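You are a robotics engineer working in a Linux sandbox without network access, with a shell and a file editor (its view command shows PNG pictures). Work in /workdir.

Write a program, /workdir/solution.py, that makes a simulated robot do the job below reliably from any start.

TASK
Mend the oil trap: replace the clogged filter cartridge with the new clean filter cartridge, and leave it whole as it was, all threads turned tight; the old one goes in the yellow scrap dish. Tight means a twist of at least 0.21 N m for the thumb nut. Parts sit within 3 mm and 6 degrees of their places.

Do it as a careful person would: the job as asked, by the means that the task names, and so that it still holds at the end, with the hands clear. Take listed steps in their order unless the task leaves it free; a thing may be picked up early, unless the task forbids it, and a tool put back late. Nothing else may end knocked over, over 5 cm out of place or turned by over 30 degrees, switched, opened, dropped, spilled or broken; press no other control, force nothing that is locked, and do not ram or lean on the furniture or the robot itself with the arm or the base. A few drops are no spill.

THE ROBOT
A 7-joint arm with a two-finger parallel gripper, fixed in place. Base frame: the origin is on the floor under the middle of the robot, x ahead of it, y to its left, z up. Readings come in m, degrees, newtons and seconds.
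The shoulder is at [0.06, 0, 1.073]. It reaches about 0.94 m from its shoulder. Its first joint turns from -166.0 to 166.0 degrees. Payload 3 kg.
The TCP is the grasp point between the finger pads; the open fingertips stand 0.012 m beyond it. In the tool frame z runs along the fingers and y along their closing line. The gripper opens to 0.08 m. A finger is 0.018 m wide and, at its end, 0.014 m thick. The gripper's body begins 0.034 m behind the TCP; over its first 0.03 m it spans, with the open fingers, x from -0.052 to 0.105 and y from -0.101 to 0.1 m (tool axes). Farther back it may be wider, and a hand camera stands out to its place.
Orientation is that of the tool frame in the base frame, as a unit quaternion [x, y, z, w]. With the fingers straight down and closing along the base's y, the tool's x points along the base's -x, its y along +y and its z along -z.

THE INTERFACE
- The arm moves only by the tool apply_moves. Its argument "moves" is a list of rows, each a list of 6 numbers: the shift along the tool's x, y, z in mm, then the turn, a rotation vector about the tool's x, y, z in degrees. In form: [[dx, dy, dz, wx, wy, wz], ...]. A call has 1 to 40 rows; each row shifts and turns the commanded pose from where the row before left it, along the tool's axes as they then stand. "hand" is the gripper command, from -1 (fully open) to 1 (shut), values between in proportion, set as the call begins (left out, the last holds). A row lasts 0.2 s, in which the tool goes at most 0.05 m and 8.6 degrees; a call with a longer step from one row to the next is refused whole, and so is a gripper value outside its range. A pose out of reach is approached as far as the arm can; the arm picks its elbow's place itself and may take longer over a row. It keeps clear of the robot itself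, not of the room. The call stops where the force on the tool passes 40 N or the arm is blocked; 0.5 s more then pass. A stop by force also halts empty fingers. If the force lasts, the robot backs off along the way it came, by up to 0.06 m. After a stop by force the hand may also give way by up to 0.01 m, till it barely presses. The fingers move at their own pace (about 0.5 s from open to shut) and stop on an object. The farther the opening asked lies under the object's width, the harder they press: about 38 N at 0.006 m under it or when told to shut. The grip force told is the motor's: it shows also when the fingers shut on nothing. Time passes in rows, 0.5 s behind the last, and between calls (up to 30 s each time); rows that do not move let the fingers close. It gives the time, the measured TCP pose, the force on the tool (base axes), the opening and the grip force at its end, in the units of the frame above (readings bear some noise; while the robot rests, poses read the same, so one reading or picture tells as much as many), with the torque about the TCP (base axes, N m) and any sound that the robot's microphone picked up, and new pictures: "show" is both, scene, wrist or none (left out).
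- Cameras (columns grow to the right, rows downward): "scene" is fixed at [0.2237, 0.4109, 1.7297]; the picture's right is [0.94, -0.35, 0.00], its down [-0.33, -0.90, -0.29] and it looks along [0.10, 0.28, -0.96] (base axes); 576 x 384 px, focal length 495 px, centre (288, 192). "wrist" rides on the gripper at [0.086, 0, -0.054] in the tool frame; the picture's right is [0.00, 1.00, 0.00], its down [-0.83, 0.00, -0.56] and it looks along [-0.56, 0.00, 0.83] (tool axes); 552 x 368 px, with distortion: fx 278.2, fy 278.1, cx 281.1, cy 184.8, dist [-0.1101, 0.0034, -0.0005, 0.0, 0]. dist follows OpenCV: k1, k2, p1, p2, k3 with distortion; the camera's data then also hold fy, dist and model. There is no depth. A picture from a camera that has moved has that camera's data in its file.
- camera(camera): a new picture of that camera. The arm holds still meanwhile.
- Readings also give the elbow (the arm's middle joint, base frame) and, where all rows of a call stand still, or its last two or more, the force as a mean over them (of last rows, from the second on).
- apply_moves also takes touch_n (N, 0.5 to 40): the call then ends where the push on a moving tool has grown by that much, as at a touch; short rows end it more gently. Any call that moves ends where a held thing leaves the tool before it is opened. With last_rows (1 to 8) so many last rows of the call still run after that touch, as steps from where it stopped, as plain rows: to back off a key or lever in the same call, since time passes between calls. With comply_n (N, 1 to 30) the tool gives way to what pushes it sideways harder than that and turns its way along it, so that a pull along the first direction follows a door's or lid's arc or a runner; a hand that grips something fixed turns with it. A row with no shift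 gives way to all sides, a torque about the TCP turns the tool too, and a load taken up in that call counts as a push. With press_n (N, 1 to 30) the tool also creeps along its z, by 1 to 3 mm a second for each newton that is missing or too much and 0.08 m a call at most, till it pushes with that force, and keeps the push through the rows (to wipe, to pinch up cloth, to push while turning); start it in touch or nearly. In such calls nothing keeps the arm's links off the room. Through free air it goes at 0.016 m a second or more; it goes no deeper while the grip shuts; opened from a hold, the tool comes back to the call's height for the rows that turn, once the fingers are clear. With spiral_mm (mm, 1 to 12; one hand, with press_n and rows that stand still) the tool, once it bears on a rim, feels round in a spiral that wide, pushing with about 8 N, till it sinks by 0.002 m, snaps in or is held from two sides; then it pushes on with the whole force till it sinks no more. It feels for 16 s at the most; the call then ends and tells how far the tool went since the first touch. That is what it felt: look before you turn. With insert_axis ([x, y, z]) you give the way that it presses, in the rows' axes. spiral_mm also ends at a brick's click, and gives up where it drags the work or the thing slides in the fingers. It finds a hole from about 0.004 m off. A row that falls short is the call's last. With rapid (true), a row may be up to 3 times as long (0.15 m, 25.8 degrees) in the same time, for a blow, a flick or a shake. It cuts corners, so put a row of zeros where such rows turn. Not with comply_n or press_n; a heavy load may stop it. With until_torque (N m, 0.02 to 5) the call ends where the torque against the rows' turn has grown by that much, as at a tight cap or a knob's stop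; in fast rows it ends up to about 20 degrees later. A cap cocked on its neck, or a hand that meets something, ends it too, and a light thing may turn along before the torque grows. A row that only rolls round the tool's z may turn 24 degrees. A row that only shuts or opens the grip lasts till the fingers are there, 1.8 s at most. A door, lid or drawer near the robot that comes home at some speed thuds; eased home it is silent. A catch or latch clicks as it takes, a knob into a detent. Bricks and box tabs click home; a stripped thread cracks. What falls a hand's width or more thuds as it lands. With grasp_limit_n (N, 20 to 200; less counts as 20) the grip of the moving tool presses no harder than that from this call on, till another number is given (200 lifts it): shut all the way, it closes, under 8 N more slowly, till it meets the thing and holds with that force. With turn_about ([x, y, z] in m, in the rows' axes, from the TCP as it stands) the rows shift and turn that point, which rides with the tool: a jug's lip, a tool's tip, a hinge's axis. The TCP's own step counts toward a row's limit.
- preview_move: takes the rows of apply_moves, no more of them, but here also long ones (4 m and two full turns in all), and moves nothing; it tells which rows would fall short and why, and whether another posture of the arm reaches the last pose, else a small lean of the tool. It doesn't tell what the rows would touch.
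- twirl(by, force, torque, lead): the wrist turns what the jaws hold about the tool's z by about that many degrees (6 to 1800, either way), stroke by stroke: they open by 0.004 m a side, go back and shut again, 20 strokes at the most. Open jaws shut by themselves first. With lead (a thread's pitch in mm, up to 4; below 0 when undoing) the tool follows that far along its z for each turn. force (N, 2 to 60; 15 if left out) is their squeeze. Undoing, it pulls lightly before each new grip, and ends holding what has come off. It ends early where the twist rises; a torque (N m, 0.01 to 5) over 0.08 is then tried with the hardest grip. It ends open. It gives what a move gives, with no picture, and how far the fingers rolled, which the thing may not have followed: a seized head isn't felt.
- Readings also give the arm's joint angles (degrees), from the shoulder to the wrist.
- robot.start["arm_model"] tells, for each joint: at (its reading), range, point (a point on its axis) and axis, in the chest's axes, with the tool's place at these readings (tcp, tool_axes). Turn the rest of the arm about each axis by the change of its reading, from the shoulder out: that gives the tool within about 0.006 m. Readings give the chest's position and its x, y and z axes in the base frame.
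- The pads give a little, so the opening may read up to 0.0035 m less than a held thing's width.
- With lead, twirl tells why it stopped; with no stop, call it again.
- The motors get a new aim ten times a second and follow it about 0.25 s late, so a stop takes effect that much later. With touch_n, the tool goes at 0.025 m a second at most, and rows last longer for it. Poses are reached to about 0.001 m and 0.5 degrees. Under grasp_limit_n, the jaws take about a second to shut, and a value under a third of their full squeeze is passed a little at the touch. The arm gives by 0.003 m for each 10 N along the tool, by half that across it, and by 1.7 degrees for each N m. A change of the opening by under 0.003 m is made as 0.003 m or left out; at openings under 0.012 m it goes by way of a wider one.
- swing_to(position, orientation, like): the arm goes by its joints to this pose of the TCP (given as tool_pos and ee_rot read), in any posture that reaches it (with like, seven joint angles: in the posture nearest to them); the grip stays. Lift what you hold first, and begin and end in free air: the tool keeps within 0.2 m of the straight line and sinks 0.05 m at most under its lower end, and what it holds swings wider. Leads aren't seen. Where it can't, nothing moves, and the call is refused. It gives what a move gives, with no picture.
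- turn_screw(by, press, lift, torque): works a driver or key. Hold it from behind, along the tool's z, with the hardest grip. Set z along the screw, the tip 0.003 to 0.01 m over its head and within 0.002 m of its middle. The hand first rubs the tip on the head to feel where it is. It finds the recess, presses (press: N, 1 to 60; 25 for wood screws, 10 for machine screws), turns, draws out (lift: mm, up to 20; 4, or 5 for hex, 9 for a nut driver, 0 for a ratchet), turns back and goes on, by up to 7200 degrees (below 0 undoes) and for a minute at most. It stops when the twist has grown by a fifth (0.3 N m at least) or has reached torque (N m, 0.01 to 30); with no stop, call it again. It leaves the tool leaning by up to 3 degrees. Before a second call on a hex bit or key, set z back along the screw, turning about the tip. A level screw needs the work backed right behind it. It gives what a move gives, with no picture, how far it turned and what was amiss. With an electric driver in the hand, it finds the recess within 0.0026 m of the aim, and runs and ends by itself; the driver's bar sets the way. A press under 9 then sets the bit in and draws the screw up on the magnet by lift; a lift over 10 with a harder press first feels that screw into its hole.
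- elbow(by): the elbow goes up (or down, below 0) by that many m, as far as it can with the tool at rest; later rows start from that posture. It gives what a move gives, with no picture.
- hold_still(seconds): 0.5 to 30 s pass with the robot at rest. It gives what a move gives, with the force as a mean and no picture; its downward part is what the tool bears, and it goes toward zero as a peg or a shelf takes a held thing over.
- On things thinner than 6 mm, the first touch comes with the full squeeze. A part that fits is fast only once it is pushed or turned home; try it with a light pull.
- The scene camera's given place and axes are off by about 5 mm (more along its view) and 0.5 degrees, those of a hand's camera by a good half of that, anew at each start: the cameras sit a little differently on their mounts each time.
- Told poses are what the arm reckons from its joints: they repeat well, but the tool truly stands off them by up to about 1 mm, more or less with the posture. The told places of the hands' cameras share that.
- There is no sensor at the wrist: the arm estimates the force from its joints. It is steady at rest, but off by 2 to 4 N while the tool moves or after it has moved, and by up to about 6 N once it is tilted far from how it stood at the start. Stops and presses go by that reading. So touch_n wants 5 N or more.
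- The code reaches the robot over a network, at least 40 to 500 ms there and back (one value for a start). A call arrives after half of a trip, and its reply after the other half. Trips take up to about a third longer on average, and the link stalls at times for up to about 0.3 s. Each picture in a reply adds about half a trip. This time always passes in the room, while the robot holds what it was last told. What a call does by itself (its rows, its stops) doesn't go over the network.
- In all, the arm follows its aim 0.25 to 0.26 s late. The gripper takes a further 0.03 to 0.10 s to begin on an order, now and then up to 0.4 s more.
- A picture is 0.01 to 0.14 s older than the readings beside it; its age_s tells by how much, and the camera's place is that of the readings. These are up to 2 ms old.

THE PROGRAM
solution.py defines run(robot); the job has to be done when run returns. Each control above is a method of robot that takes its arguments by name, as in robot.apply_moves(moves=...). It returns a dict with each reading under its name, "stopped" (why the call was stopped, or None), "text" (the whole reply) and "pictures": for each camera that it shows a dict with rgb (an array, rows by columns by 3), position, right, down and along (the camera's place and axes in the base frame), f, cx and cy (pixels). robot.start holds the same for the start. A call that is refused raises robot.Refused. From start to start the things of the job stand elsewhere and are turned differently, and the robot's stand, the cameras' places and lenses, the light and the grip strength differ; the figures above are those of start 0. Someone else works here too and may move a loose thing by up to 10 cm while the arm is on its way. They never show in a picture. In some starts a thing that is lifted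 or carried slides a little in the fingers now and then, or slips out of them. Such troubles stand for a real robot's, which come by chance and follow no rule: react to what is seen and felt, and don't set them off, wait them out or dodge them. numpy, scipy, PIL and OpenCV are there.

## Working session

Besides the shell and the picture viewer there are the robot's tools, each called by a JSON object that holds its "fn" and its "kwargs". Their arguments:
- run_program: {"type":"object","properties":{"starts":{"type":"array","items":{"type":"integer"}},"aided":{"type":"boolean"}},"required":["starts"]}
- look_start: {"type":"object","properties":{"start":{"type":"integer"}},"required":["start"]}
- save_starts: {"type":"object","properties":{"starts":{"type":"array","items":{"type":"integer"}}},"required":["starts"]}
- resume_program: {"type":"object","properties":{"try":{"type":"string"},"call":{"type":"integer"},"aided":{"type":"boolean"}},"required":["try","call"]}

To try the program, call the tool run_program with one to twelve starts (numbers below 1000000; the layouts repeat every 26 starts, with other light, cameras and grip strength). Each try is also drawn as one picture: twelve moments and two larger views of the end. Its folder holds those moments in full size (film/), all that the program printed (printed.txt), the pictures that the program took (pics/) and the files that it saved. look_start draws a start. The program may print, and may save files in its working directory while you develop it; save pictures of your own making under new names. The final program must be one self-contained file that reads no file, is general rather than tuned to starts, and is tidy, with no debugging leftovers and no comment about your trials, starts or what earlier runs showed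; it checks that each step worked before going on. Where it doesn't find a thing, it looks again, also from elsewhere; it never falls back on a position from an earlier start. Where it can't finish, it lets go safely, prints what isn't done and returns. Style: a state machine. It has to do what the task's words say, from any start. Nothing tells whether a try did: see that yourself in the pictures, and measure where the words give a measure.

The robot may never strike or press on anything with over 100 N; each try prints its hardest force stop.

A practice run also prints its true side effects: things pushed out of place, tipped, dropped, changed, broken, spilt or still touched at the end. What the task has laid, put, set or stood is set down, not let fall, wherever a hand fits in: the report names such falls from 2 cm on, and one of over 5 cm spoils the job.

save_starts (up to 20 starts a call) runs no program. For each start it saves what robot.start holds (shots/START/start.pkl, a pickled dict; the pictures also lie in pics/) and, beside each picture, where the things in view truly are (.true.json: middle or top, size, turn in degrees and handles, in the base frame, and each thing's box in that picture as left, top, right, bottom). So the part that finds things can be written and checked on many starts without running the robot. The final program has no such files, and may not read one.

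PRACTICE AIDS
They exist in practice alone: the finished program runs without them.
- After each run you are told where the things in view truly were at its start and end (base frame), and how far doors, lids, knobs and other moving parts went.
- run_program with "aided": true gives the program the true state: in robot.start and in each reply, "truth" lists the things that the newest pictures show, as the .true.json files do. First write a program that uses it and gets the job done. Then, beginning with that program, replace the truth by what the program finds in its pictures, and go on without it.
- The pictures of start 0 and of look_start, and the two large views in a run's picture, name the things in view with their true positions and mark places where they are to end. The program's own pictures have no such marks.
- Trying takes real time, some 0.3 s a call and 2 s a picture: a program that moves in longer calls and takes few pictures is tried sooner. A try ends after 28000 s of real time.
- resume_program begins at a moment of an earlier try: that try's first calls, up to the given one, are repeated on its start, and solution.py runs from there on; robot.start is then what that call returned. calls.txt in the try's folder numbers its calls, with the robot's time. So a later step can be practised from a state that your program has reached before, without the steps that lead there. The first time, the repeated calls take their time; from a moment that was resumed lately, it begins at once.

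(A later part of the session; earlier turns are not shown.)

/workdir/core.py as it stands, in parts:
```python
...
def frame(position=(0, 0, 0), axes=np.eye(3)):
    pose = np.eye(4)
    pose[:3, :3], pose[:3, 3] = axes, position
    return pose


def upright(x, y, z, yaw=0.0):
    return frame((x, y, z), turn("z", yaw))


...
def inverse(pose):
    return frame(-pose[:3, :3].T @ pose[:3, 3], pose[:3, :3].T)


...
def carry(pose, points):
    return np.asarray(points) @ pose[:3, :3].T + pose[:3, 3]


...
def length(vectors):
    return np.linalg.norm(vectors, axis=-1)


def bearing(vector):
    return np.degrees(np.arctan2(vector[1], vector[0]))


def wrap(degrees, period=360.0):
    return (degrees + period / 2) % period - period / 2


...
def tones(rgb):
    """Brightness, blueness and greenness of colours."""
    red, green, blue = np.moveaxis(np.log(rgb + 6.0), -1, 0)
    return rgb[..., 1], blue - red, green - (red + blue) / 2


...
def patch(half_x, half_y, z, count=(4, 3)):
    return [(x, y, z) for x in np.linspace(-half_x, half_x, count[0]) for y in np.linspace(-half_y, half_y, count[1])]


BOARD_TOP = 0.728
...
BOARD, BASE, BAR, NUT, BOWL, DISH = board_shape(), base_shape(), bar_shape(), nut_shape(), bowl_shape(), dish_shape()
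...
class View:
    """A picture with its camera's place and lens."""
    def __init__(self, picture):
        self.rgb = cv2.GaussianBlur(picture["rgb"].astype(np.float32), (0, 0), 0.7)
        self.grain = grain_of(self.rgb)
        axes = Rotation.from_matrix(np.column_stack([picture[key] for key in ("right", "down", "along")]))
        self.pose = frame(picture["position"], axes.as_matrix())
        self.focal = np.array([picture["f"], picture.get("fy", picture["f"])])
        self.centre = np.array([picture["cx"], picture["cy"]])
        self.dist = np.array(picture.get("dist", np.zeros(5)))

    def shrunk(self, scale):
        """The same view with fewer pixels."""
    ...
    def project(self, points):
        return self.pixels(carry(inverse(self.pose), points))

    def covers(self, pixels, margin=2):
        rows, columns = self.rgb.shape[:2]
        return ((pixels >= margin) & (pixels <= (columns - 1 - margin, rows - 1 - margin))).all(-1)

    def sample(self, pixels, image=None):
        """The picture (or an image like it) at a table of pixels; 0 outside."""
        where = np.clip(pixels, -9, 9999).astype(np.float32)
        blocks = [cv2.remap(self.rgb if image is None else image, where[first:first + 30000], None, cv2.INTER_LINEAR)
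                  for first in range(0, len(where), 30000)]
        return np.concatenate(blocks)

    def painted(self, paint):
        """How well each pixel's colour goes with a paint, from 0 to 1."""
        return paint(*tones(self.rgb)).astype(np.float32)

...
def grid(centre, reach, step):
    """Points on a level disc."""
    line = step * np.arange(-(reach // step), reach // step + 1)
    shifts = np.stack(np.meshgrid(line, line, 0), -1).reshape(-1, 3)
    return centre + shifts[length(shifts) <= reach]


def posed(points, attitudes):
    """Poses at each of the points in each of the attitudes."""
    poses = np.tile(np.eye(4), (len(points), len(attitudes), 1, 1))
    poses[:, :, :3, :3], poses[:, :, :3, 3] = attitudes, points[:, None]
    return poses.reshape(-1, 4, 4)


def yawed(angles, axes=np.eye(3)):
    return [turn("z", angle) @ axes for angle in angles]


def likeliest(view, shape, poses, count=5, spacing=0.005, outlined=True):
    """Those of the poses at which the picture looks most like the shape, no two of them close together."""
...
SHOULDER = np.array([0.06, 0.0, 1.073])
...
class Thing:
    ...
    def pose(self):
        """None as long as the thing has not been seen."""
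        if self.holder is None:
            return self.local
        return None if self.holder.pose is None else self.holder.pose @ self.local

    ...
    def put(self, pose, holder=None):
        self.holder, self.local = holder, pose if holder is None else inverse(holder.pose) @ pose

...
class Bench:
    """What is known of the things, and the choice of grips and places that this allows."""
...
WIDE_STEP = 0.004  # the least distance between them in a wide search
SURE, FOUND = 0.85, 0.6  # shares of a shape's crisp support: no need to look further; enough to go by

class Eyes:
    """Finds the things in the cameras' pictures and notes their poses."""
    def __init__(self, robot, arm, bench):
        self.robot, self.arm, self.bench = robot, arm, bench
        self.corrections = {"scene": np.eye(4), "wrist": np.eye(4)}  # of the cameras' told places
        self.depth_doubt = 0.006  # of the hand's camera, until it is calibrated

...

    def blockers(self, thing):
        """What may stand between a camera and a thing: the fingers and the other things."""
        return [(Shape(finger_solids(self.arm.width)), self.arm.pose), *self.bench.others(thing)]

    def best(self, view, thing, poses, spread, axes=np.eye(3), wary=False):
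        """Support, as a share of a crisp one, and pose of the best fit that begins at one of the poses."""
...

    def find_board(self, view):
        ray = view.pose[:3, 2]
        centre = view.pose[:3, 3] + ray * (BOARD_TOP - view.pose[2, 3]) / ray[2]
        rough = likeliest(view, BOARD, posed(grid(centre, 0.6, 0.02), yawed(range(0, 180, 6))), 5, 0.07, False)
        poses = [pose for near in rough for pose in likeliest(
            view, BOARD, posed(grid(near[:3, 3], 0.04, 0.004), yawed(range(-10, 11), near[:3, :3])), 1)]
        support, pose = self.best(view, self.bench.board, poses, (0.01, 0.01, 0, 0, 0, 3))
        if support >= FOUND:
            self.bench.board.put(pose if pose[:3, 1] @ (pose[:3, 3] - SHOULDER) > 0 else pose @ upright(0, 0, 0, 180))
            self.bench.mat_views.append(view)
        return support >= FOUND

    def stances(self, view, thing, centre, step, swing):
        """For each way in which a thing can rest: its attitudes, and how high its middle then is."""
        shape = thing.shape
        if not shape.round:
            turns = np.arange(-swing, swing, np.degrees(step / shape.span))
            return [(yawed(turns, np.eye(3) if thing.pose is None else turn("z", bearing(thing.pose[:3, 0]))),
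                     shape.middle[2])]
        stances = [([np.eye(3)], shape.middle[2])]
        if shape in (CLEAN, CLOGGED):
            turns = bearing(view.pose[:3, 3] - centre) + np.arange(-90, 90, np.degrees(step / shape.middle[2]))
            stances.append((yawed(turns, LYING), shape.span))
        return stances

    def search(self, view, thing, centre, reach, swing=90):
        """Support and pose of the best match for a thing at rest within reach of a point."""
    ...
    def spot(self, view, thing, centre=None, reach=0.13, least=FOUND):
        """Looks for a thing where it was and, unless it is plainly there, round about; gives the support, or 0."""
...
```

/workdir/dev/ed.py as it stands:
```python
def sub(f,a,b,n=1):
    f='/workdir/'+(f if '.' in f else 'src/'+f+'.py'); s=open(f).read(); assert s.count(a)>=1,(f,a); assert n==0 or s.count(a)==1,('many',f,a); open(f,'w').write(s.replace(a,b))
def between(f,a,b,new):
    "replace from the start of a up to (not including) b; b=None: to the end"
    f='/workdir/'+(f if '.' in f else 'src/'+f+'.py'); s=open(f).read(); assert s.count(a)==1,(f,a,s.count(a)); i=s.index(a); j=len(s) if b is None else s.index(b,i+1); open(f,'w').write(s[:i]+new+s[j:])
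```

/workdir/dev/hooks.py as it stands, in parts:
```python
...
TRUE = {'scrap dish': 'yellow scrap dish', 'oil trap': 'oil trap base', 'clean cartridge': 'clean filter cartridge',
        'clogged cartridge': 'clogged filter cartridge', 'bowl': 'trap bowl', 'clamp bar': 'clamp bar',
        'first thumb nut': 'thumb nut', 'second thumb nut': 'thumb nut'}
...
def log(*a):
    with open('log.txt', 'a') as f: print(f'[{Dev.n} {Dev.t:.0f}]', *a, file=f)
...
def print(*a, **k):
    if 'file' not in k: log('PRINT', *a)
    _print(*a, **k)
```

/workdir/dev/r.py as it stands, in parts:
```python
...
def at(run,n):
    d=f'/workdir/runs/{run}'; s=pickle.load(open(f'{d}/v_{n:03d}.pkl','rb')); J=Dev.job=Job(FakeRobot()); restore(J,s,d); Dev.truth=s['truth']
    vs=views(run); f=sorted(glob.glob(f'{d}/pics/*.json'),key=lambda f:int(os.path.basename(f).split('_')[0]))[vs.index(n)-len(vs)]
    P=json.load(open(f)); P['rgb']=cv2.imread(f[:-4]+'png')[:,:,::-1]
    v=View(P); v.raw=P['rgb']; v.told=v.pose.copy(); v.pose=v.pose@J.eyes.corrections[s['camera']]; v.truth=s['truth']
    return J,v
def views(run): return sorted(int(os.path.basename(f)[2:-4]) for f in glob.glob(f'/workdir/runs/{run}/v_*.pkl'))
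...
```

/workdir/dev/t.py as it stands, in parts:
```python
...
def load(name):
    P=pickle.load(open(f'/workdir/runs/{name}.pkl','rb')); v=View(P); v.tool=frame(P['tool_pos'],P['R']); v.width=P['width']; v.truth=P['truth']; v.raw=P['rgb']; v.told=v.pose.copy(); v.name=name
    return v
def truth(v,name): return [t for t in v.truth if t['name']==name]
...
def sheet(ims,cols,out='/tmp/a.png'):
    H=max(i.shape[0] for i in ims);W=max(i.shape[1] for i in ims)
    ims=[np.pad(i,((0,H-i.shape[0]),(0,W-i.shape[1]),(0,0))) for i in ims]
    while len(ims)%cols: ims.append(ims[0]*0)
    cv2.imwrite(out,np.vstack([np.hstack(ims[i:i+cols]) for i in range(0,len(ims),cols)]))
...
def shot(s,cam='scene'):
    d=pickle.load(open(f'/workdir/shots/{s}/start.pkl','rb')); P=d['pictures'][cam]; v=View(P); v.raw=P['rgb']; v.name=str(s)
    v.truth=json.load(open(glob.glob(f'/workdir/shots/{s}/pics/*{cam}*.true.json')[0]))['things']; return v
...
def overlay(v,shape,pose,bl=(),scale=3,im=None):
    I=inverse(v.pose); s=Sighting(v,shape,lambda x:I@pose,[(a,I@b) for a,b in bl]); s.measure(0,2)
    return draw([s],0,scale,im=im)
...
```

View /tmp/a.png

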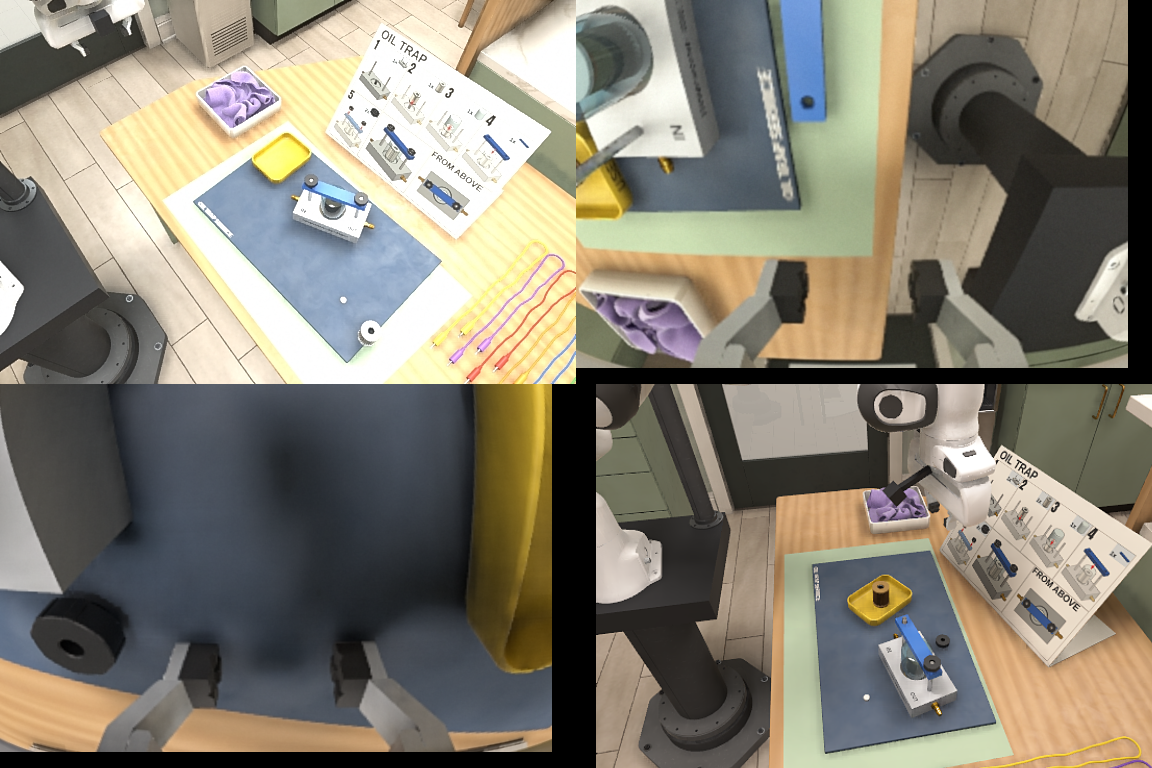

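```bash
cd /workdir && for d in runs/02[1-4]_* runs/033_*; do grep -h "TRUE.*at rest" $d/log.txt 2>/dev/null | python3 -c "
import sys,re,numpy as np
for l in sys.stdin:
    m=re.search(r'\[(\d+) (\d+)\] !! TRUE (.*) at rest \[(.*?)\] (.*)',l); e=np.array(m[4].split(),float)
    if np.hypot(*e[:2])>22 and abs(e[2])<15: print('$d'[5:],m[1],m[3],round(np.hypot(*e[:2])),e[2:],m[5])
"; done | cut -c1-130; cat dev/plan.py; ls dev
```

```text
021_start1 158 bowl 122 [-4.  0.] [0.565, 0.324, 0.761] 0 -90.0
022_start0 250 clamp bar 94 [-0.  0.] [0.304, 0.581, 0.734] 0 179.0
023_start4 14 clean cartridge 82 [0. 0.] [0.476, 0.729, 0.753] 0 -109.0
024_start0 211 bowl 43 [-0.  0.] [0.151, 0.596, 0.761] 0 37.0
024_start0 212 bowl 42 [-0.  0.] [0.147, 0.589, 0.761] 0 50.0
024_start14 224 second thumb nut 73 [0.5 0. ] [0.438, 0.643, 0.736] 0 146.0
024_start15 167 clean cartridge 75 [-0.  0.] [0.345, 0.494, 0.753] 0 -117.0
033_start27 181 bowl 58 [-0.  0.] [0.718, 0.048, 0.761] 0 -91.0
033_start29 190 clamp bar 85 [ 0. -0.] [0.291, 0.434, 0.726] 0 -1.0
033_start31 177 clean cartridge 76 [-0.  0.] [0.623, 0.581, 0.753] 0 -35.0
033_start46 292 first thumb nut 70 [-0.5  0. ] [0.37, 0.709, 0.735] 0 -5.0
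033_start47 180 bowl 88 [0. 0.] [0.271, 0.502, 0.761] 0 15.0
"offline planner test on all layouts, with random displacements of parked things"
import sys; sys.path.insert(0,'/workdir/dev')
from t import *
class Hand: pose=frame((0,0,2.)); width=0.08
ims=[]; rng=np.random.default_rng(1); N=int(sys.argv[1]); stats={}
for s in map(int,sys.argv[2:]) if sys.argv[2:] else range(26):
    v=shot(s); b=Bench(); t0=time.time(); H=Hand(); e=Eyes(None,H,b); out=[]
    ok=[e.find_board(v)]+[e.spot(v,th,b.board.middle,0.4) for th in (b.trap,b.dish,b.clean)]
    t=truth(v,'oil trap base')[0]; e.align_scene(np.r_[t['centre'][:2]-b.trap.pose[:2,3],0]); b.trap.put(upright(*t['centre'][:2],BOARD_TOP,bearing(b.trap.pose[:3,0]))); T=b.trap.pose
    out.append(f"{all(ok) or ok} {1e3*length(b.clean.middle-truth(v,'clean filter cartridge')[0]['centre']):.0f}")
    desc=lambda th,g:'r%d p%d room%d'%(roll_of(g),round(np.degrees(np.arcsin(g[2,0]))),1e3*b.room(th,g))
    def pick(th,g): H.pose=g; th.put(th.pose,H)
    def park(th,lying=False):
        p=next(b.parking(th,lying)); out.append(f'{th.name[:3]}:{1e3*b.room(th,b.holds(th,th.local,p)[0]):.0f}'+'M'*bool(underside(th.shape,p)<0.724)); th.put(p)
    def moved(th):
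        P=th.pose; res=stats.setdefault(th.name[-4:],{})
        for k in range(N):
            for _ in range(50):
                q=frame(rng.uniform(.04,.1)*turn('z',rng.uniform(0,360))[:,0])@P@upright(0,0,0,rng.uniform(-15,15)); d=b.inside(b.board,carry(q,th.shape.skin))
                if (d.min()>0 if P[2,3]>.724 else d.max()<0) and all(gap(th.shape,q,*o)>0.004 for o in b.obstacles(th)): break
            else: continue
            th.put(q); r='ok'
            if next(b.grips(th),None) is None:
                r='none'+' far'*bool(radius(q[:3,3])>.8)
                if th is b.bar:
                    try: t1=time.time(); b.way_out(th); r='drawn'+' slow'*(time.time()-t1>20)
                    except Trouble: pass
            res[r]=res.get(r,0)+1
        th.put(P)
    try:
        if b.clean.lying:
            if not b.standing_grips(b.clean): g=next(b.grips(b.clean)); out.append('ly '+desc(b.clean,g)); pick(b.clean,g); park(b.clean,True)
            pick(b.clean,b.standing_grips(b.clean)[0]); park(b.clean)
        moved(b.clean)
        if not b.handy(b.clean): g=next(b.grips(b.clean)); out.append('far '+desc(b.clean,g)); pick(b.clean,g); park(b.clean)
        if b.stud_reach(b.trap.pose)>0.797:
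            g=next(b.grips(b.trap)); p=b.trap_place(); out.append('TRAP %s %d'%(desc(b.trap,g),1e3*length((p-T)[:3,3]))); b.trap.put(p)
        for th in (*b.nuts,b.bar,b.bowl):
            g=next(b.grips(th)) if th.shape is not NUT else b.grip(th,azimuth(th.middle)+45,0); pick(th,g); park(th)
        g,tool=next((g,tl[0]) for g in b.grips(b.clogged) for p in b.dish_places() for tl in [[x for x in b.holds(b.clogged,inverse(g)@b.clogged.pose,p)]] if tl)
        b.clogged.put(b.dish_places()[0]); parked=b.obstacles(b.board)
        for th in (b.clean,b.bowl,b.bar,*b.nuts[::-1]):
            g,tool=next((g,tl[0]) for g in b.grips(th) for tl in [b.holds(th,inverse(g)@th.pose,b.trap.pose@th.seat)] if tl)
            moved(th); th.holder,th.local=b.trap,th.seat
        if not b.way_is_free(b.trap,T): out.append('NO WAY BACK')
    except Exception as e: out.append('FAIL '+repr(e)); parked=b.obstacles(b.board)
    print(s,'%.0fs'%(time.time()-t0),'|'.join(out),flush=True)
    X,Y=np.meshgrid(np.arange(-.33,.33,.002),np.arange(.18,-.26,-.002)); P=carry(b.board.pose,np.stack([X,Y,0*X-.008],-1))
    im=np.full((220,330,3),255,np.uint8); im[b.on_mat(P)]=(200,255,200); I=inverse(b.board.pose)
    for sh,p in parked+[(BOARD,b.board.pose)]:
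        for q in carry(I@p,sh.skin): cv2.circle(im,(int(165+q[0]*500),int(90-q[1]*500)),1,(0,0,0) if sh in(BOARD,FIXTURES) else (200,0,0) if sh is not CLEAN else (0,150,0),-1)
    q=carry(I,SHOULDER); cv2.circle(im,(int(165+q[0]*500),int(90-q[1]*500)),int(.785*500),(0,0,255),1); cv2.putText(im,str(s),(3,15),0,0.6,(0,0,255),2); ims.append(im)
sheet(ims,5,f'/tmp/plan{sys.argv[2] if sys.argv[2:] else ""}.png'); print(stats)
__pycache__
ed.py
hooks.py
last.sh
lg
lg.py
lib.py
mk.py
mont.py
pk.py
plan.py
r.py
t.py
```

{"fn": "save_starts", "kwargs": {"starts": [69,200,201,202,203,204,205,206,207,208,209,210,211,212,213,214,215,216,217,218]}}

```text
shots/69: start.pkl, pics/000_scene.true.json, pics/000_wrist.true.json
shots/200: start.pkl, pics/000_scene.true.json, pics/000_wrist.true.json
shots/201: start.pkl, pics/000_scene.true.json, pics/000_wrist.true.json
shots/202: start.pkl, pics/000_scene.true.json, pics/000_wrist.true.json
shots/203: start.pkl, pics/000_scene.true.json, pics/000_wrist.true.json
shots/204: start.pkl, pics/000_scene.true.json, pics/000_wrist.true.json
shots/205: start.pkl, pics/000_scene.true.json, pics/000_wrist.true.json
shots/206: start.pkl, pics/000_scene.true.json, pics/000_wrist.true.json
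shots/207: start.pkl, pics/000_scene.true.json, pics/000_wrist.true.json
shots/208: start.pkl, pics/000_scene.true.json, pics/000_wrist.true.json
shots/209: start.pkl, pics/000_scene.true.json, pics/000_wrist.true.json
shots/210: start.pkl, pics/000_scene.true.json, pics/000_wrist.true.json
shots/211: start.pkl, pics/000_scene.true.json, pics/000_wrist.true.json
shots/212: start.pkl, pics/000_scene.true.json, pics/000_wrist.true.json
shots/213: start.pkl, pics/000_scene.true.json, pics/000_wrist.true.json
shots/214: start.pkl, pics/000_scene.true.json, pics/000_wrist.true.json
shots/215: start.pkl, pics/000_scene.true.json, pics/000_wrist.true.json
shots/216: start.pkl, pics/000_scene.true.json, pics/000_wrist.true.json
shots/217: start.pkl, pics/000_scene.true.json, pics/000_wrist.true.json
shots/218: start.pkl, pics/000_scene.true.json, pics/000_wrist.true.json
```

{"fn": "save_starts", "kwargs": {"starts": [219,220,221,222,223,224,225,226,227,228,229,230,231,232,233,234,235,236,237,238]}}

```text
shots/219: start.pkl, pics/000_scene.true.json, pics/000_wrist.true.json
shots/220: start.pkl, pics/000_scene.true.json, pics/000_wrist.true.json
shots/221: start.pkl, pics/000_scene.true.json, pics/000_wrist.true.json
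shots/222: start.pkl, pics/000_scene.true.json, pics/000_wrist.true.json
shots/223: start.pkl, pics/000_scene.true.json, pics/000_wrist.true.json
shots/224: start.pkl, pics/000_scene.true.json, pics/000_wrist.true.json
shots/225: start.pkl, pics/000_scene.true.json, pics/000_wrist.true.json
shots/226: start.pkl, pics/000_scene.true.json, pics/000_wrist.true.json
shots/227: start.pkl, pics/000_scene.true.json, pics/000_wrist.true.json
shots/228: start.pkl, pics/000_scene.true.json, pics/000_wrist.true.json
shots/229: start.pkl, pics/000_scene.true.json, pics/000_wrist.true.json
shots/230: start.pkl, pics/000_scene.true.json, pics/000_wrist.true.json
shots/231: start.pkl, pics/000_scene.true.json, pics/000_wrist.true.json
shots/232: start.pkl, pics/000_scene.true.json, pics/000_wrist.true.json
shots/233: start.pkl, pics/000_scene.true.json, pics/000_wrist.true.json
shots/234: start.pkl, pics/000_scene.true.json, pics/000_wrist.true.json
shots/235: start.pkl, pics/000_scene.true.json, pics/000_wrist.true.json
shots/236: start.pkl, pics/000_scene.true.json, pics/000_wrist.true.json
shots/237: start.pkl, pics/000_scene.true.json, pics/000_wrist.true.json
shots/238: start.pkl, pics/000_scene.true.json, pics/000_wrist.true.json
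```

{"fn": "save_starts", "kwargs": {"starts": [239,240,241,242,243,244,245,246,247,248,249,250,251,252,253,254,255,256,257,258]}}

```text
shots/239: start.pkl, pics/000_scene.true.json, pics/000_wrist.true.json
shots/240: start.pkl, pics/000_scene.true.json, pics/000_wrist.true.json
shots/241: start.pkl, pics/000_scene.true.json, pics/000_wrist.true.json
shots/242: start.pkl, pics/000_scene.true.json, pics/000_wrist.true.json
shots/243: start.pkl, pics/000_scene.true.json, pics/000_wrist.true.json
shots/244: start.pkl, pics/000_scene.true.json, pics/000_wrist.true.json
shots/245: start.pkl, pics/000_scene.true.json, pics/000_wrist.true.json
shots/246: start.pkl, pics/000_scene.true.json, pics/000_wrist.true.json
shots/247: start.pkl, pics/000_scene.true.json, pics/000_wrist.true.json
shots/248: start.pkl, pics/000_scene.true.json, pics/000_wrist.true.json
shots/249: start.pkl, pics/000_scene.true.json, pics/000_wrist.true.json
shots/250: start.pkl, pics/000_scene.true.json, pics/000_wrist.true.json
shots/251: start.pkl, pics/000_scene.true.json, pics/000_wrist.true.json
shots/252: start.pkl, pics/000_scene.true.json, pics/000_wrist.true.json
shots/253: start.pkl, pics/000_scene.true.json, pics/000_wrist.true.json
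shots/254: start.pkl, pics/000_scene.true.json, pics/000_wrist.true.json
shots/255: start.pkl, pics/000_scene.true.json, pics/000_wrist.true.json
shots/256: start.pkl, pics/000_scene.true.json, pics/000_wrist.true.json
shots/257: start.pkl, pics/000_scene.true.json, pics/000_wrist.true.json
shots/258: start.pkl, pics/000_scene.true.json, pics/000_wrist.true.json
```

{"fn": "save_starts", "kwargs": {"starts": [259,260,261,262,263,264,265,266,267,268,269,270,271,272,273,274,275,276,277,278]}}

```text
shots/259: start.pkl, pics/000_scene.true.json, pics/000_wrist.true.json
shots/260: start.pkl, pics/000_scene.true.json, pics/000_wrist.true.json
shots/261: start.pkl, pics/000_scene.true.json, pics/000_wrist.true.json
shots/262: start.pkl, pics/000_scene.true.json, pics/000_wrist.true.json
shots/263: start.pkl, pics/000_scene.true.json, pics/000_wrist.true.json
shots/264: start.pkl, pics/000_scene.true.json, pics/000_wrist.true.json
shots/265: start.pkl, pics/000_scene.true.json, pics/000_wrist.true.json
shots/266: start.pkl, pics/000_scene.true.json, pics/000_wrist.true.json
shots/267: start.pkl, pics/000_scene.true.json, pics/000_wrist.true.json
shots/268: start.pkl, pics/000_scene.true.json, pics/000_wrist.true.json
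shots/269: start.pkl, pics/000_scene.true.json, pics/000_wrist.true.json
shots/270: start.pkl, pics/000_scene.true.json, pics/000_wrist.true.json
shots/271: start.pkl, pics/000_scene.true.json, pics/000_wrist.true.json
shots/272: start.pkl, pics/000_scene.true.json, pics/000_wrist.true.json
shots/273: start.pkl, pics/000_scene.true.json, pics/000_wrist.true.json
shots/274: start.pkl, pics/000_scene.true.json, pics/000_wrist.true.json
shots/275: start.pkl, pics/000_scene.true.json, pics/000_wrist.true.json
shots/276: start.pkl, pics/000_scene.true.json, pics/000_wrist.true.json
shots/277: start.pkl, pics/000_scene.true.json, pics/000_wrist.true.json
shots/278: start.pkl, pics/000_scene.true.json, pics/000_wrist.true.json
```

{"fn": "save_starts", "kwargs": {"starts": [279,280,281,282,283,284,285,286,287,288,289,290,291,292,293,294,295,296,297,298]}}

```text
shots/279: start.pkl, pics/000_scene.true.json, pics/000_wrist.true.json
shots/280: start.pkl, pics/000_scene.true.json, pics/000_wrist.true.json
shots/281: start.pkl, pics/000_scene.true.json, pics/000_wrist.true.json
shots/282: start.pkl, pics/000_scene.true.json, pics/000_wrist.true.json
shots/283: start.pkl, pics/000_scene.true.json, pics/000_wrist.true.json
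shots/284: start.pkl, pics/000_scene.true.json, pics/000_wrist.true.json
shots/285: start.pkl, pics/000_scene.true.json, pics/000_wrist.true.json
shots/286: start.pkl, pics/000_scene.true.json, pics/000_wrist.true.json
shots/287: start.pkl, pics/000_scene.true.json, pics/000_wrist.true.json
shots/288: start.pkl, pics/000_scene.true.json, pics/000_wrist.true.json
shots/289: start.pkl, pics/000_scene.true.json, pics/000_wrist.true.json
shots/290: start.pkl, pics/000_scene.true.json, pics/000_wrist.true.json
shots/291: start.pkl, pics/000_scene.true.json, pics/000_wrist.true.json
shots/292: start.pkl, pics/000_scene.true.json, pics/000_wrist.true.json
shots/293: start.pkl, pics/000_scene.true.json, pics/000_wrist.true.json
shots/294: start.pkl, pics/000_scene.true.json, pics/000_wrist.true.json
shots/295: start.pkl, pics/000_scene.true.json, pics/000_wrist.true.json
shots/296: start.pkl, pics/000_scene.true.json, pics/000_wrist.true.json
shots/297: start.pkl, pics/000_scene.true.json, pics/000_wrist.true.json
shots/298: start.pkl, pics/000_scene.true.json, pics/000_wrist.true.json
```

```bash
cd /workdir && cat dev/t.py
```

```text
import sys,pickle,glob,time,json; sys.path.insert(0,'/workdir')
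import numpy as np
np.set_printoptions(precision=4,suppress=True,linewidth=170)
def build():
    src=''.join(open(f).read() for f in sorted(glob.glob('/workdir/src/*.py')))
    open('/workdir/core.py','w').write(src)
build()
from core import *
def load(name):
    P=pickle.load(open(f'/workdir/runs/{name}.pkl','rb')); v=View(P); v.tool=frame(P['tool_pos'],P['R']); v.width=P['width']; v.truth=P['truth']; v.raw=P['rgb']; v.told=v.pose.copy(); v.name=name
    return v
def truth(v,name): return [t for t in v.truth if t['name']==name]
def draw(sightings,x,scale=3,crop=None,im=None):
    v=sightings[0].view
    if im is None: im=cv2.resize(v.raw[:,:,::-1].copy(),None,fx=scale,fy=scale,interpolation=cv2.INTER_CUBIC)
    for s in sightings:
        m=s.misfit(x); px=s.view.pixels(carry(s.placed(x),s.points))
        for p,e,t in zip(px,m,s.trust):
            cv2.circle(im,tuple(int(round(c*16)) for c in (p+0.5)*scale-0.5),20,(0,255,0) if abs(e)<0.7 and t>0.4 else (0,255,255) if abs(e)<1.5 and t>0.2 else (0,0,255),-1,cv2.LINE_AA,4)
    if crop: im=im[int(crop[1]*scale):int(crop[3]*scale),int(crop[0]*scale):int(crop[2]*scale)]
    return im
def sheet(ims,cols,out='/tmp/a.png'):
    H=max(i.shape[0] for i in ims);W=max(i.shape[1] for i in ims)
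    ims=[np.pad(i,((0,H-i.shape[0]),(0,W-i.shape[1]),(0,0))) for i in ims]
    while len(ims)%cols: ims.append(ims[0]*0)
    cv2.imwrite(out,np.vstack([np.hstack(ims[i:i+cols]) for i in range(0,len(ims),cols)]))
def back(v,px,pose,axis,val):
    "pixel -> point on plane coordinate[axis]=val, in the frame in which the camera has `pose`"
    K=np.array([[v.focal[0],0,v.centre[0]],[0,v.focal[1],v.centre[1]],[0,0,1]])
    u=cv2.undistortPointsIter(np.array(px,float).reshape(-1,1,2),K,v.dist,None,None,(3,50,1e-9)).reshape(-1,2)
    d=np.c_[u,np.ones(len(u))]@pose[:3,:3].T; o=pose[:3,3]
    return o+d*((val-o[axis])/d[:,axis])[:,None]
MT=frame((0.0858,-0.0003,-0.0538),np.array([[0,-0.8269,-0.5623],[1,0,0],[0,-0.5623,0.8269]]))
def shot(s,cam='scene'):
    d=pickle.load(open(f'/workdir/shots/{s}/start.pkl','rb')); P=d['pictures'][cam]; v=View(P); v.raw=P['rgb']; v.name=str(s)
    v.truth=json.load(open(glob.glob(f'/workdir/shots/{s}/pics/*{cam}*.true.json')[0]))['things']; return v
SHOTS=list(range(27))+[30,37,43,46,52,78,104,1004,5017,90001,777777]
def overlay(v,shape,pose,bl=(),scale=3,im=None):
    I=inverse(v.pose); s=Sighting(v,shape,lambda x:I@pose,[(a,I@b) for a,b in bl]); s.measure(0,2)
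    return draw([s],0,scale,im=im)
def cut(im,v,p,r=70,scale=3):
    c=np.clip(v.project(np.array(p)),r,[v.rgb.shape[1]-r,v.rgb.shape[0]-r]).astype(int)
    return im[(c[1]-r)*scale:(c[1]+r)*scale,(c[0]-r)*scale:(c[0]+r)*scale]
```

```bash
cd /workdir && cat > /tmp/s1.py <<'E'
import sys; sys.path.insert(0,'/workdir/dev')
from t import *
import os
class Hand: pose=frame((0,0,2.)); width=0.08
ALL=sorted(map(int,os.listdir('/workdir/shots')))
rel={}
for s in range(26):
    v=shot(s); b=Bench(); e=Eyes(None,Hand(),b); e.find_board(v); e.spot(v,b.trap,b.board.middle,0.4)
    t=truth(v,'oil trap base')[0]; T=upright(*b.trap.pose[:2,3],BOARD_TOP,bearing(b.trap.pose[:3,0])+wrap(t['yaw']-bearing(b.trap.pose[:3,0]),360)//1*0)
    T=upright(*b.trap.pose[:2,3],BOARD_TOP,t['yaw']); rel[s]=inverse(T)@b.board.pose
pickle.dump(rel,open('/workdir/dev/rel.pk','wb'))
rows=[]
for s in ALL:
    v=shot(s); t=truth(v,'oil trap base')[0]; B=upright(*t['centre'][:2],BOARD_TOP,t['yaw'])@rel[s%26]
    px=v.project(carry(B,BOARD.spots)); px=px[v.covers(px)]; c=np.median(v.sample(px[None])[0],0); w=shot(s,'wrist')
    rows.append((s,*c,*tones(c)[1:],np.median(v.raw),(v.raw.max(2)>252).mean(),np.median(w.raw),(w.raw.max(2)>252).mean()))
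rows=np.array(rows); np.set_printoptions(precision=2); o=np.argsort(rows[:,2]); print(rows[o[:5]]); print(rows[o[-12:]]); print(np.percentile(rows[:,1:],[0,5,50,95,100],axis=0)); print(rows[np.argsort(rows[:,-1])[-5:]])
E
python3 /tmp/s1.py
```

```text
[[212.    72.97  81.61  94.36   0.24  -0.02 117.     0.   185.     0.15]
 [249.    71.    83.34  96.57   0.29   0.01 119.     0.   169.     0.1 ]
 [294.    77.97  83.54  89.67   0.13  -0.   120.     0.   126.     0.  ]
 [ 12.    78.7   84.76  93.7    0.16  -0.01 122.     0.   176.     0.07]
 [229.    79.39  86.59  94.16   0.16   0.   120.     0.04 135.     0.01]]
[[  9.   109.42 115.83 128.38   0.15  -0.02 156.     0.01 158.     0.03]
 [238.   108.45 116.51 120.18   0.1    0.02 159.     0.01 129.     0.  ]
 [ 22.   113.91 116.72 121.86   0.06  -0.01 153.     0.03 182.     0.23]
 [248.   110.05 117.39 125.3    0.12  -0.   137.     0.04 139.     0.  ]
 [281.   113.72 122.22 133.53   0.15  -0.01 129.     0.03 128.     0.  ]
 [252.   108.15 122.25 141.26   0.25  -0.01 169.     0.03 184.     0.09]
 [232.   112.35 122.85 130.85   0.15   0.01 171.     0.11 153.     0.  ]
 [219.   115.85 123.71 135.49   0.15  -0.01 157.     0.02 163.     0.  ]
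 [213.   113.56 126.53 142.9    0.22  -0.01 164.     0.02 188.     0.18]
 [272.   121.84 134.62 141.59   0.14   0.02 185.     0.22 168.     0.02]
 [241.   120.   140.62 161.21   0.28   0.01 194.     0.21 151.     0.  ]
 [ 69.   151.22 172.2  194.78   0.24   0.   206.     0.41 160.     0.08]]
[[ 71.    81.61  89.67  -0.05  -0.04 113.     0.   109.     0.  ]
 [ 80.43  87.91  96.82   0.07  -0.02 120.     0.   117.85   0.  ]
 [ 95.09 103.47 113.35   0.15  -0.   141.5    0.   146.     0.  ]
 [112.53 122.23 131.25   0.25   0.03 162.15   0.05 179.45   0.23]
 [151.22 172.2  194.78   0.3    0.04 206.     0.41 197.     0.4 ]]
[[ 10.    94.3  106.28 123.14   0.25  -0.01 132.     0.   170.     0.26]
 [297.    96.51 104.13 106.07   0.09   0.03 146.     0.   167.     0.32]
 [296.    94.79 100.28 102.32   0.07   0.02 138.     0.   190.     0.33]
 [ 17.   102.14 106.91 112.56   0.09  -0.   153.     0.01 165.     0.34]
 [260.    93.9  104.08 116.55   0.2   -0.01 136.     0.   197.     0.4 ]]
```

```bash
cd /workdir && cat > /tmp/s2.py <<'E'
exec(open('/workdir/dev/r.py').read())
for run in sorted(os.path.basename(d) for d in glob.glob('/workdir/runs/033_*')+glob.glob('/workdir/runs/024_*')):
    if run in('033_start69','024_start18'): continue
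    L=[]
    for n in views(run)[1::3]:
        J,v=at(run,n); px=v.project(carry(J.bench.board.pose,patch(.235,.14,0,(24,15)))); px=px[v.covers(px)]
        if len(px)>20:
            c=v.sample(px[None])[0]; l,b,g=tones(c); k=(b>-.1)&(b<.6)&(abs(g)<.1); L.append(np.median(l))
    print(run,len(L),np.percentile(L,[0,10,50,90,100]).round())
E
python3 /tmp/s2.py
```

```text
024_start0 36 [ 83.  92. 103. 112. 117.]
024_start10 37 [ 95. 106. 113. 122. 128.]
024_start11 33 [ 50.  74.  87.  92. 103.]
024_start12 33 [ 95. 100. 108. 115. 119.]
024_start14 34 [ 84.  91. 101. 111. 117.]
024_start15 32 [ 79.  81.  93. 100. 108.]
024_start6 32 [110. 115. 124. 138. 146.]
033_start18 34 [ 72.  82.  94. 107. 111.]
033_start27 32 [ 89. 102. 112. 118. 126.]
033_start29 15 [ 95.  97. 105. 111. 116.]
033_start31 34 [ 85.  91. 112. 119. 126.]
033_start34 32 [ 75.  80.  94. 105. 118.]
033_start39 32 [ 86.  89.  95. 104. 113.]
033_start42 31 [ 85.  92. 101. 114. 116.]
033_start45 34 [ 80.  87.  95. 103. 106.]
033_start46 23 [ 82.  98. 103. 112. 122.]
033_start47 33 [ 81.  95. 100. 110. 120.]
033_start49 32 [ 95. 103. 115. 123. 133.]
```

```bash
cd /workdir && python3 - <<'E'
exec(open('dev/ed.py').read())
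sub('c_view','''        self.dist = np.array(picture.get("dist", np.zeros(5)))
''','''        self.dist = np.array(picture.get("dist", np.zeros(5)))
        self.gain = 1.0  # makes up for a picture that is too dark or too bright
''')
sub('c_view','paint(*tones(self.rgb))','paint(*tones(self.rgb * self.gain))')
between('g_eyes','        self.depth_doubt = 0.006','    def blockers(','''        self.gains = {"scene": 1.0, "wrist": 1.0}
        self.depth_doubt = 0.006  # of the hand's camera, until it is calibrated

    def view(self, camera="wrist"):
        view = View(self.robot.camera(camera=camera)["pictures"][camera])
        view.pose = view.pose @ self.corrections[camera]
        view.gain = self.gains[camera] = self.gain_for(view) or self.gains[camera]
        return view

    def gain_for(self, view):
        """The gain that gives the board its usual brightness; None where too little of it shows."""
        if self.bench.board.pose is None:
            return None
        pixels = view.project(carry(self.bench.board.pose, BOARD.spots))
        if view.covers(pixels).sum() < 16:
            return None
        light = np.percentile(view.sample(pixels[None, view.covers(pixels)])[..., 1], 40) + 1
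        return float(np.clip(light, *BOARD_BRIGHTNESS) / light)

''')
between('g_eyes','    def find_board(','    def stances(','''    def match_board(self, view):
        ray = view.pose[:3, 2]
        centre = view.pose[:3, 3] + ray * (BOARD_TOP - view.pose[2, 3]) / ray[2]
        rough = likeliest(view, BOARD, posed(grid(centre, 0.6, 0.02), yawed(range(0, 180, 6))), 5, 0.07, False)
        poses = [pose for near in rough for pose in likeliest(
            view, BOARD, posed(grid(near[:3, 3], 0.04, 0.004), yawed(range(-10, 11), near[:3, :3])), 1)]
        return self.best(view, self.bench.board, poses, (0.01, 0.01, 0, 0, 0, 3))

    def find_board(self, view):
        fits = []
        for view.gain in (1.0, 0.6, 1.6):
            fits.append(self.match_board(view))
        support, pose = max(fits, key=lambda pair: pair[0])
        if support < FOUND:
            return False
        self.bench.board.put(pose if pose[:3, 1] @ (pose[:3, 3] - SHOULDER) > 0 else pose @ upright(0, 0, 0, 180))
        view.gain = self.gain_for(view) or 1.0
        self.bench.mat_views.append(view)
        return True

''')
sub('g_eyes','''SURE, FOUND =''','''BOARD_BRIGHTNESS = (80, 120)  # grey levels of the board for which the paints are made
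SURE, FOUND =''')
sub('g_eyes','''        for view.gain in (1.0, 0.6, 1.6):
''','''        for gain in (1.0, 0.6, 1.6):
            view.gain = gain
''')
E
cat > /tmp/s3.py <<'E'
import sys; sys.path.insert(0,'/workdir/dev')
from t import *
import os
class Hand: pose=frame((0,0,2.)); width=0.08
ALL=sorted(map(int,os.listdir('/workdir/shots')))[int(sys.argv[1])::2]; rel=pickle.load(open('/workdir/dev/rel.pk','rb')); sup=[]
for s in ALL:
    v=shot(s); b=Bench(); e=Eyes(None,Hand(),b); log=[]; inner=e.match_board
    e.match_board=lambda v:(log.append(inner(v)),log[-1])[1]
    t=truth(v,'oil trap base')[0]; B=upright(*t['centre'][:2],BOARD_TOP,t['yaw'])@rel[s%26]
    if not e.find_board(v): print(s,'NO BOARD',[round(l[0],2) for l in log]); continue
    r=[max(l[0] for l in log)]+[e.spot(v,th,b.board.middle,0.4) for th in (b.trap,b.dish,b.clean)]
    err=[length((B-b.board.pose)[:2,3])]+[np.nan if th.pose is None or not truth(v,n) else length((th.middle-truth(v,n)[0].get('centre',truth(v,n)[0].get('top')))[:2]) for th,n in ((b.trap,'oil trap base'),(b.dish,'yellow scrap dish'),(b.clean,'clean filter cartridge'))]
    sup.append(r)
    if min(r)<0.7 or not max(err)<0.025 or np.isnan(err).any(): print(s,s%26,np.round(r,2),np.round(np.array(err)*1e3),[round(float(l[0]),2) for l in log],flush=True)
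print(np.percentile(sup,[0,5,50],axis=0).round(2))
E
(python3 /tmp/s3.py 0 > /tmp/o0 2>&1 & sleep 3; python3 /tmp/s3.py 1 > /tmp/o1 2>&1; wait); cat /tmp/o0 /tmp/o1
```

```text
Still running in the background as job /tmp/bash_jobs.1000/fdb0ededde56 (pid 9768).
```

```bash
cat /tmp/o0 /tmp/o1
```

```text
0 0 [0.93 0.84 1.05 0.66] [6. 6. 6. 6.] [0.93, 0.93, 0.44]
69 17 [0.97 0.81 1.04 0.  ] [ 4.  2.  5. nan] [0.63, 0.97, 0.59]
229 21 [0.63 0.75 0.   1.15] [ 3.  9. nan  9.] [0.63, 0.63, 0.63]
233 25 [0.72 0.85 0.   1.13] [ 5.  4. nan  7.] [0.72, 0.72, 0.21]
[[0.63 0.73 0.   0.  ]
 [0.82 0.75 0.96 0.94]
 [0.95 0.83 1.05 1.18]]
78 0 [0.94 0.8  1.06 0.69] [3. 2. 3. 1.] [0.94, 0.94, 0.94]
218 10 [0.93 0.66 1.02 1.07] [17. 14. 15. 12.] [0.92, 0.93, 0.77]
234 0 [0.98 0.79 1.05 1.03] [  8.   5.   6. 614.] [0.98, 0.98, 0.98]
286 0 [0.79 0.79 1.06 0.67] [12. 12. 10. 14.] [0.79, 0.79, 0.79]
288 2 [0.63 0.79 1.03 1.27] [12.  5.  7.  8.] [0.59, 0.63, 0.46]
[[0.63 0.66 0.89 0.67]
 [0.75 0.76 0.99 0.78]
 [0.95 0.83 1.06 1.18]]
```

```bash
cd /workdir && cat > /tmp/s4.py <<'E'
import sys; sys.path.insert(0,'/workdir/dev')
from t import *
class Hand: pose=frame((0,0,2.)); width=0.08
ims=[]
for s in (229,233,234,288):
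    v=shot(s); b=Bench(); e=Eyes(None,Hand(),b); e.find_board(v); [e.spot(v,th,b.board.middle,0.4) for th in (b.trap,b.dish,b.clean)]
    im=overlay(v,BOARD,b.board.pose,scale=1)
    for th in (b.trap,b.dish,b.clean):
        if th.pose is not None: im=overlay(v,th.shape,th.pose,scale=1,im=im)
    ims.append(im)
sheet(ims,2)
E
python3 /tmp/s4.py
```

```text
(no output)
```

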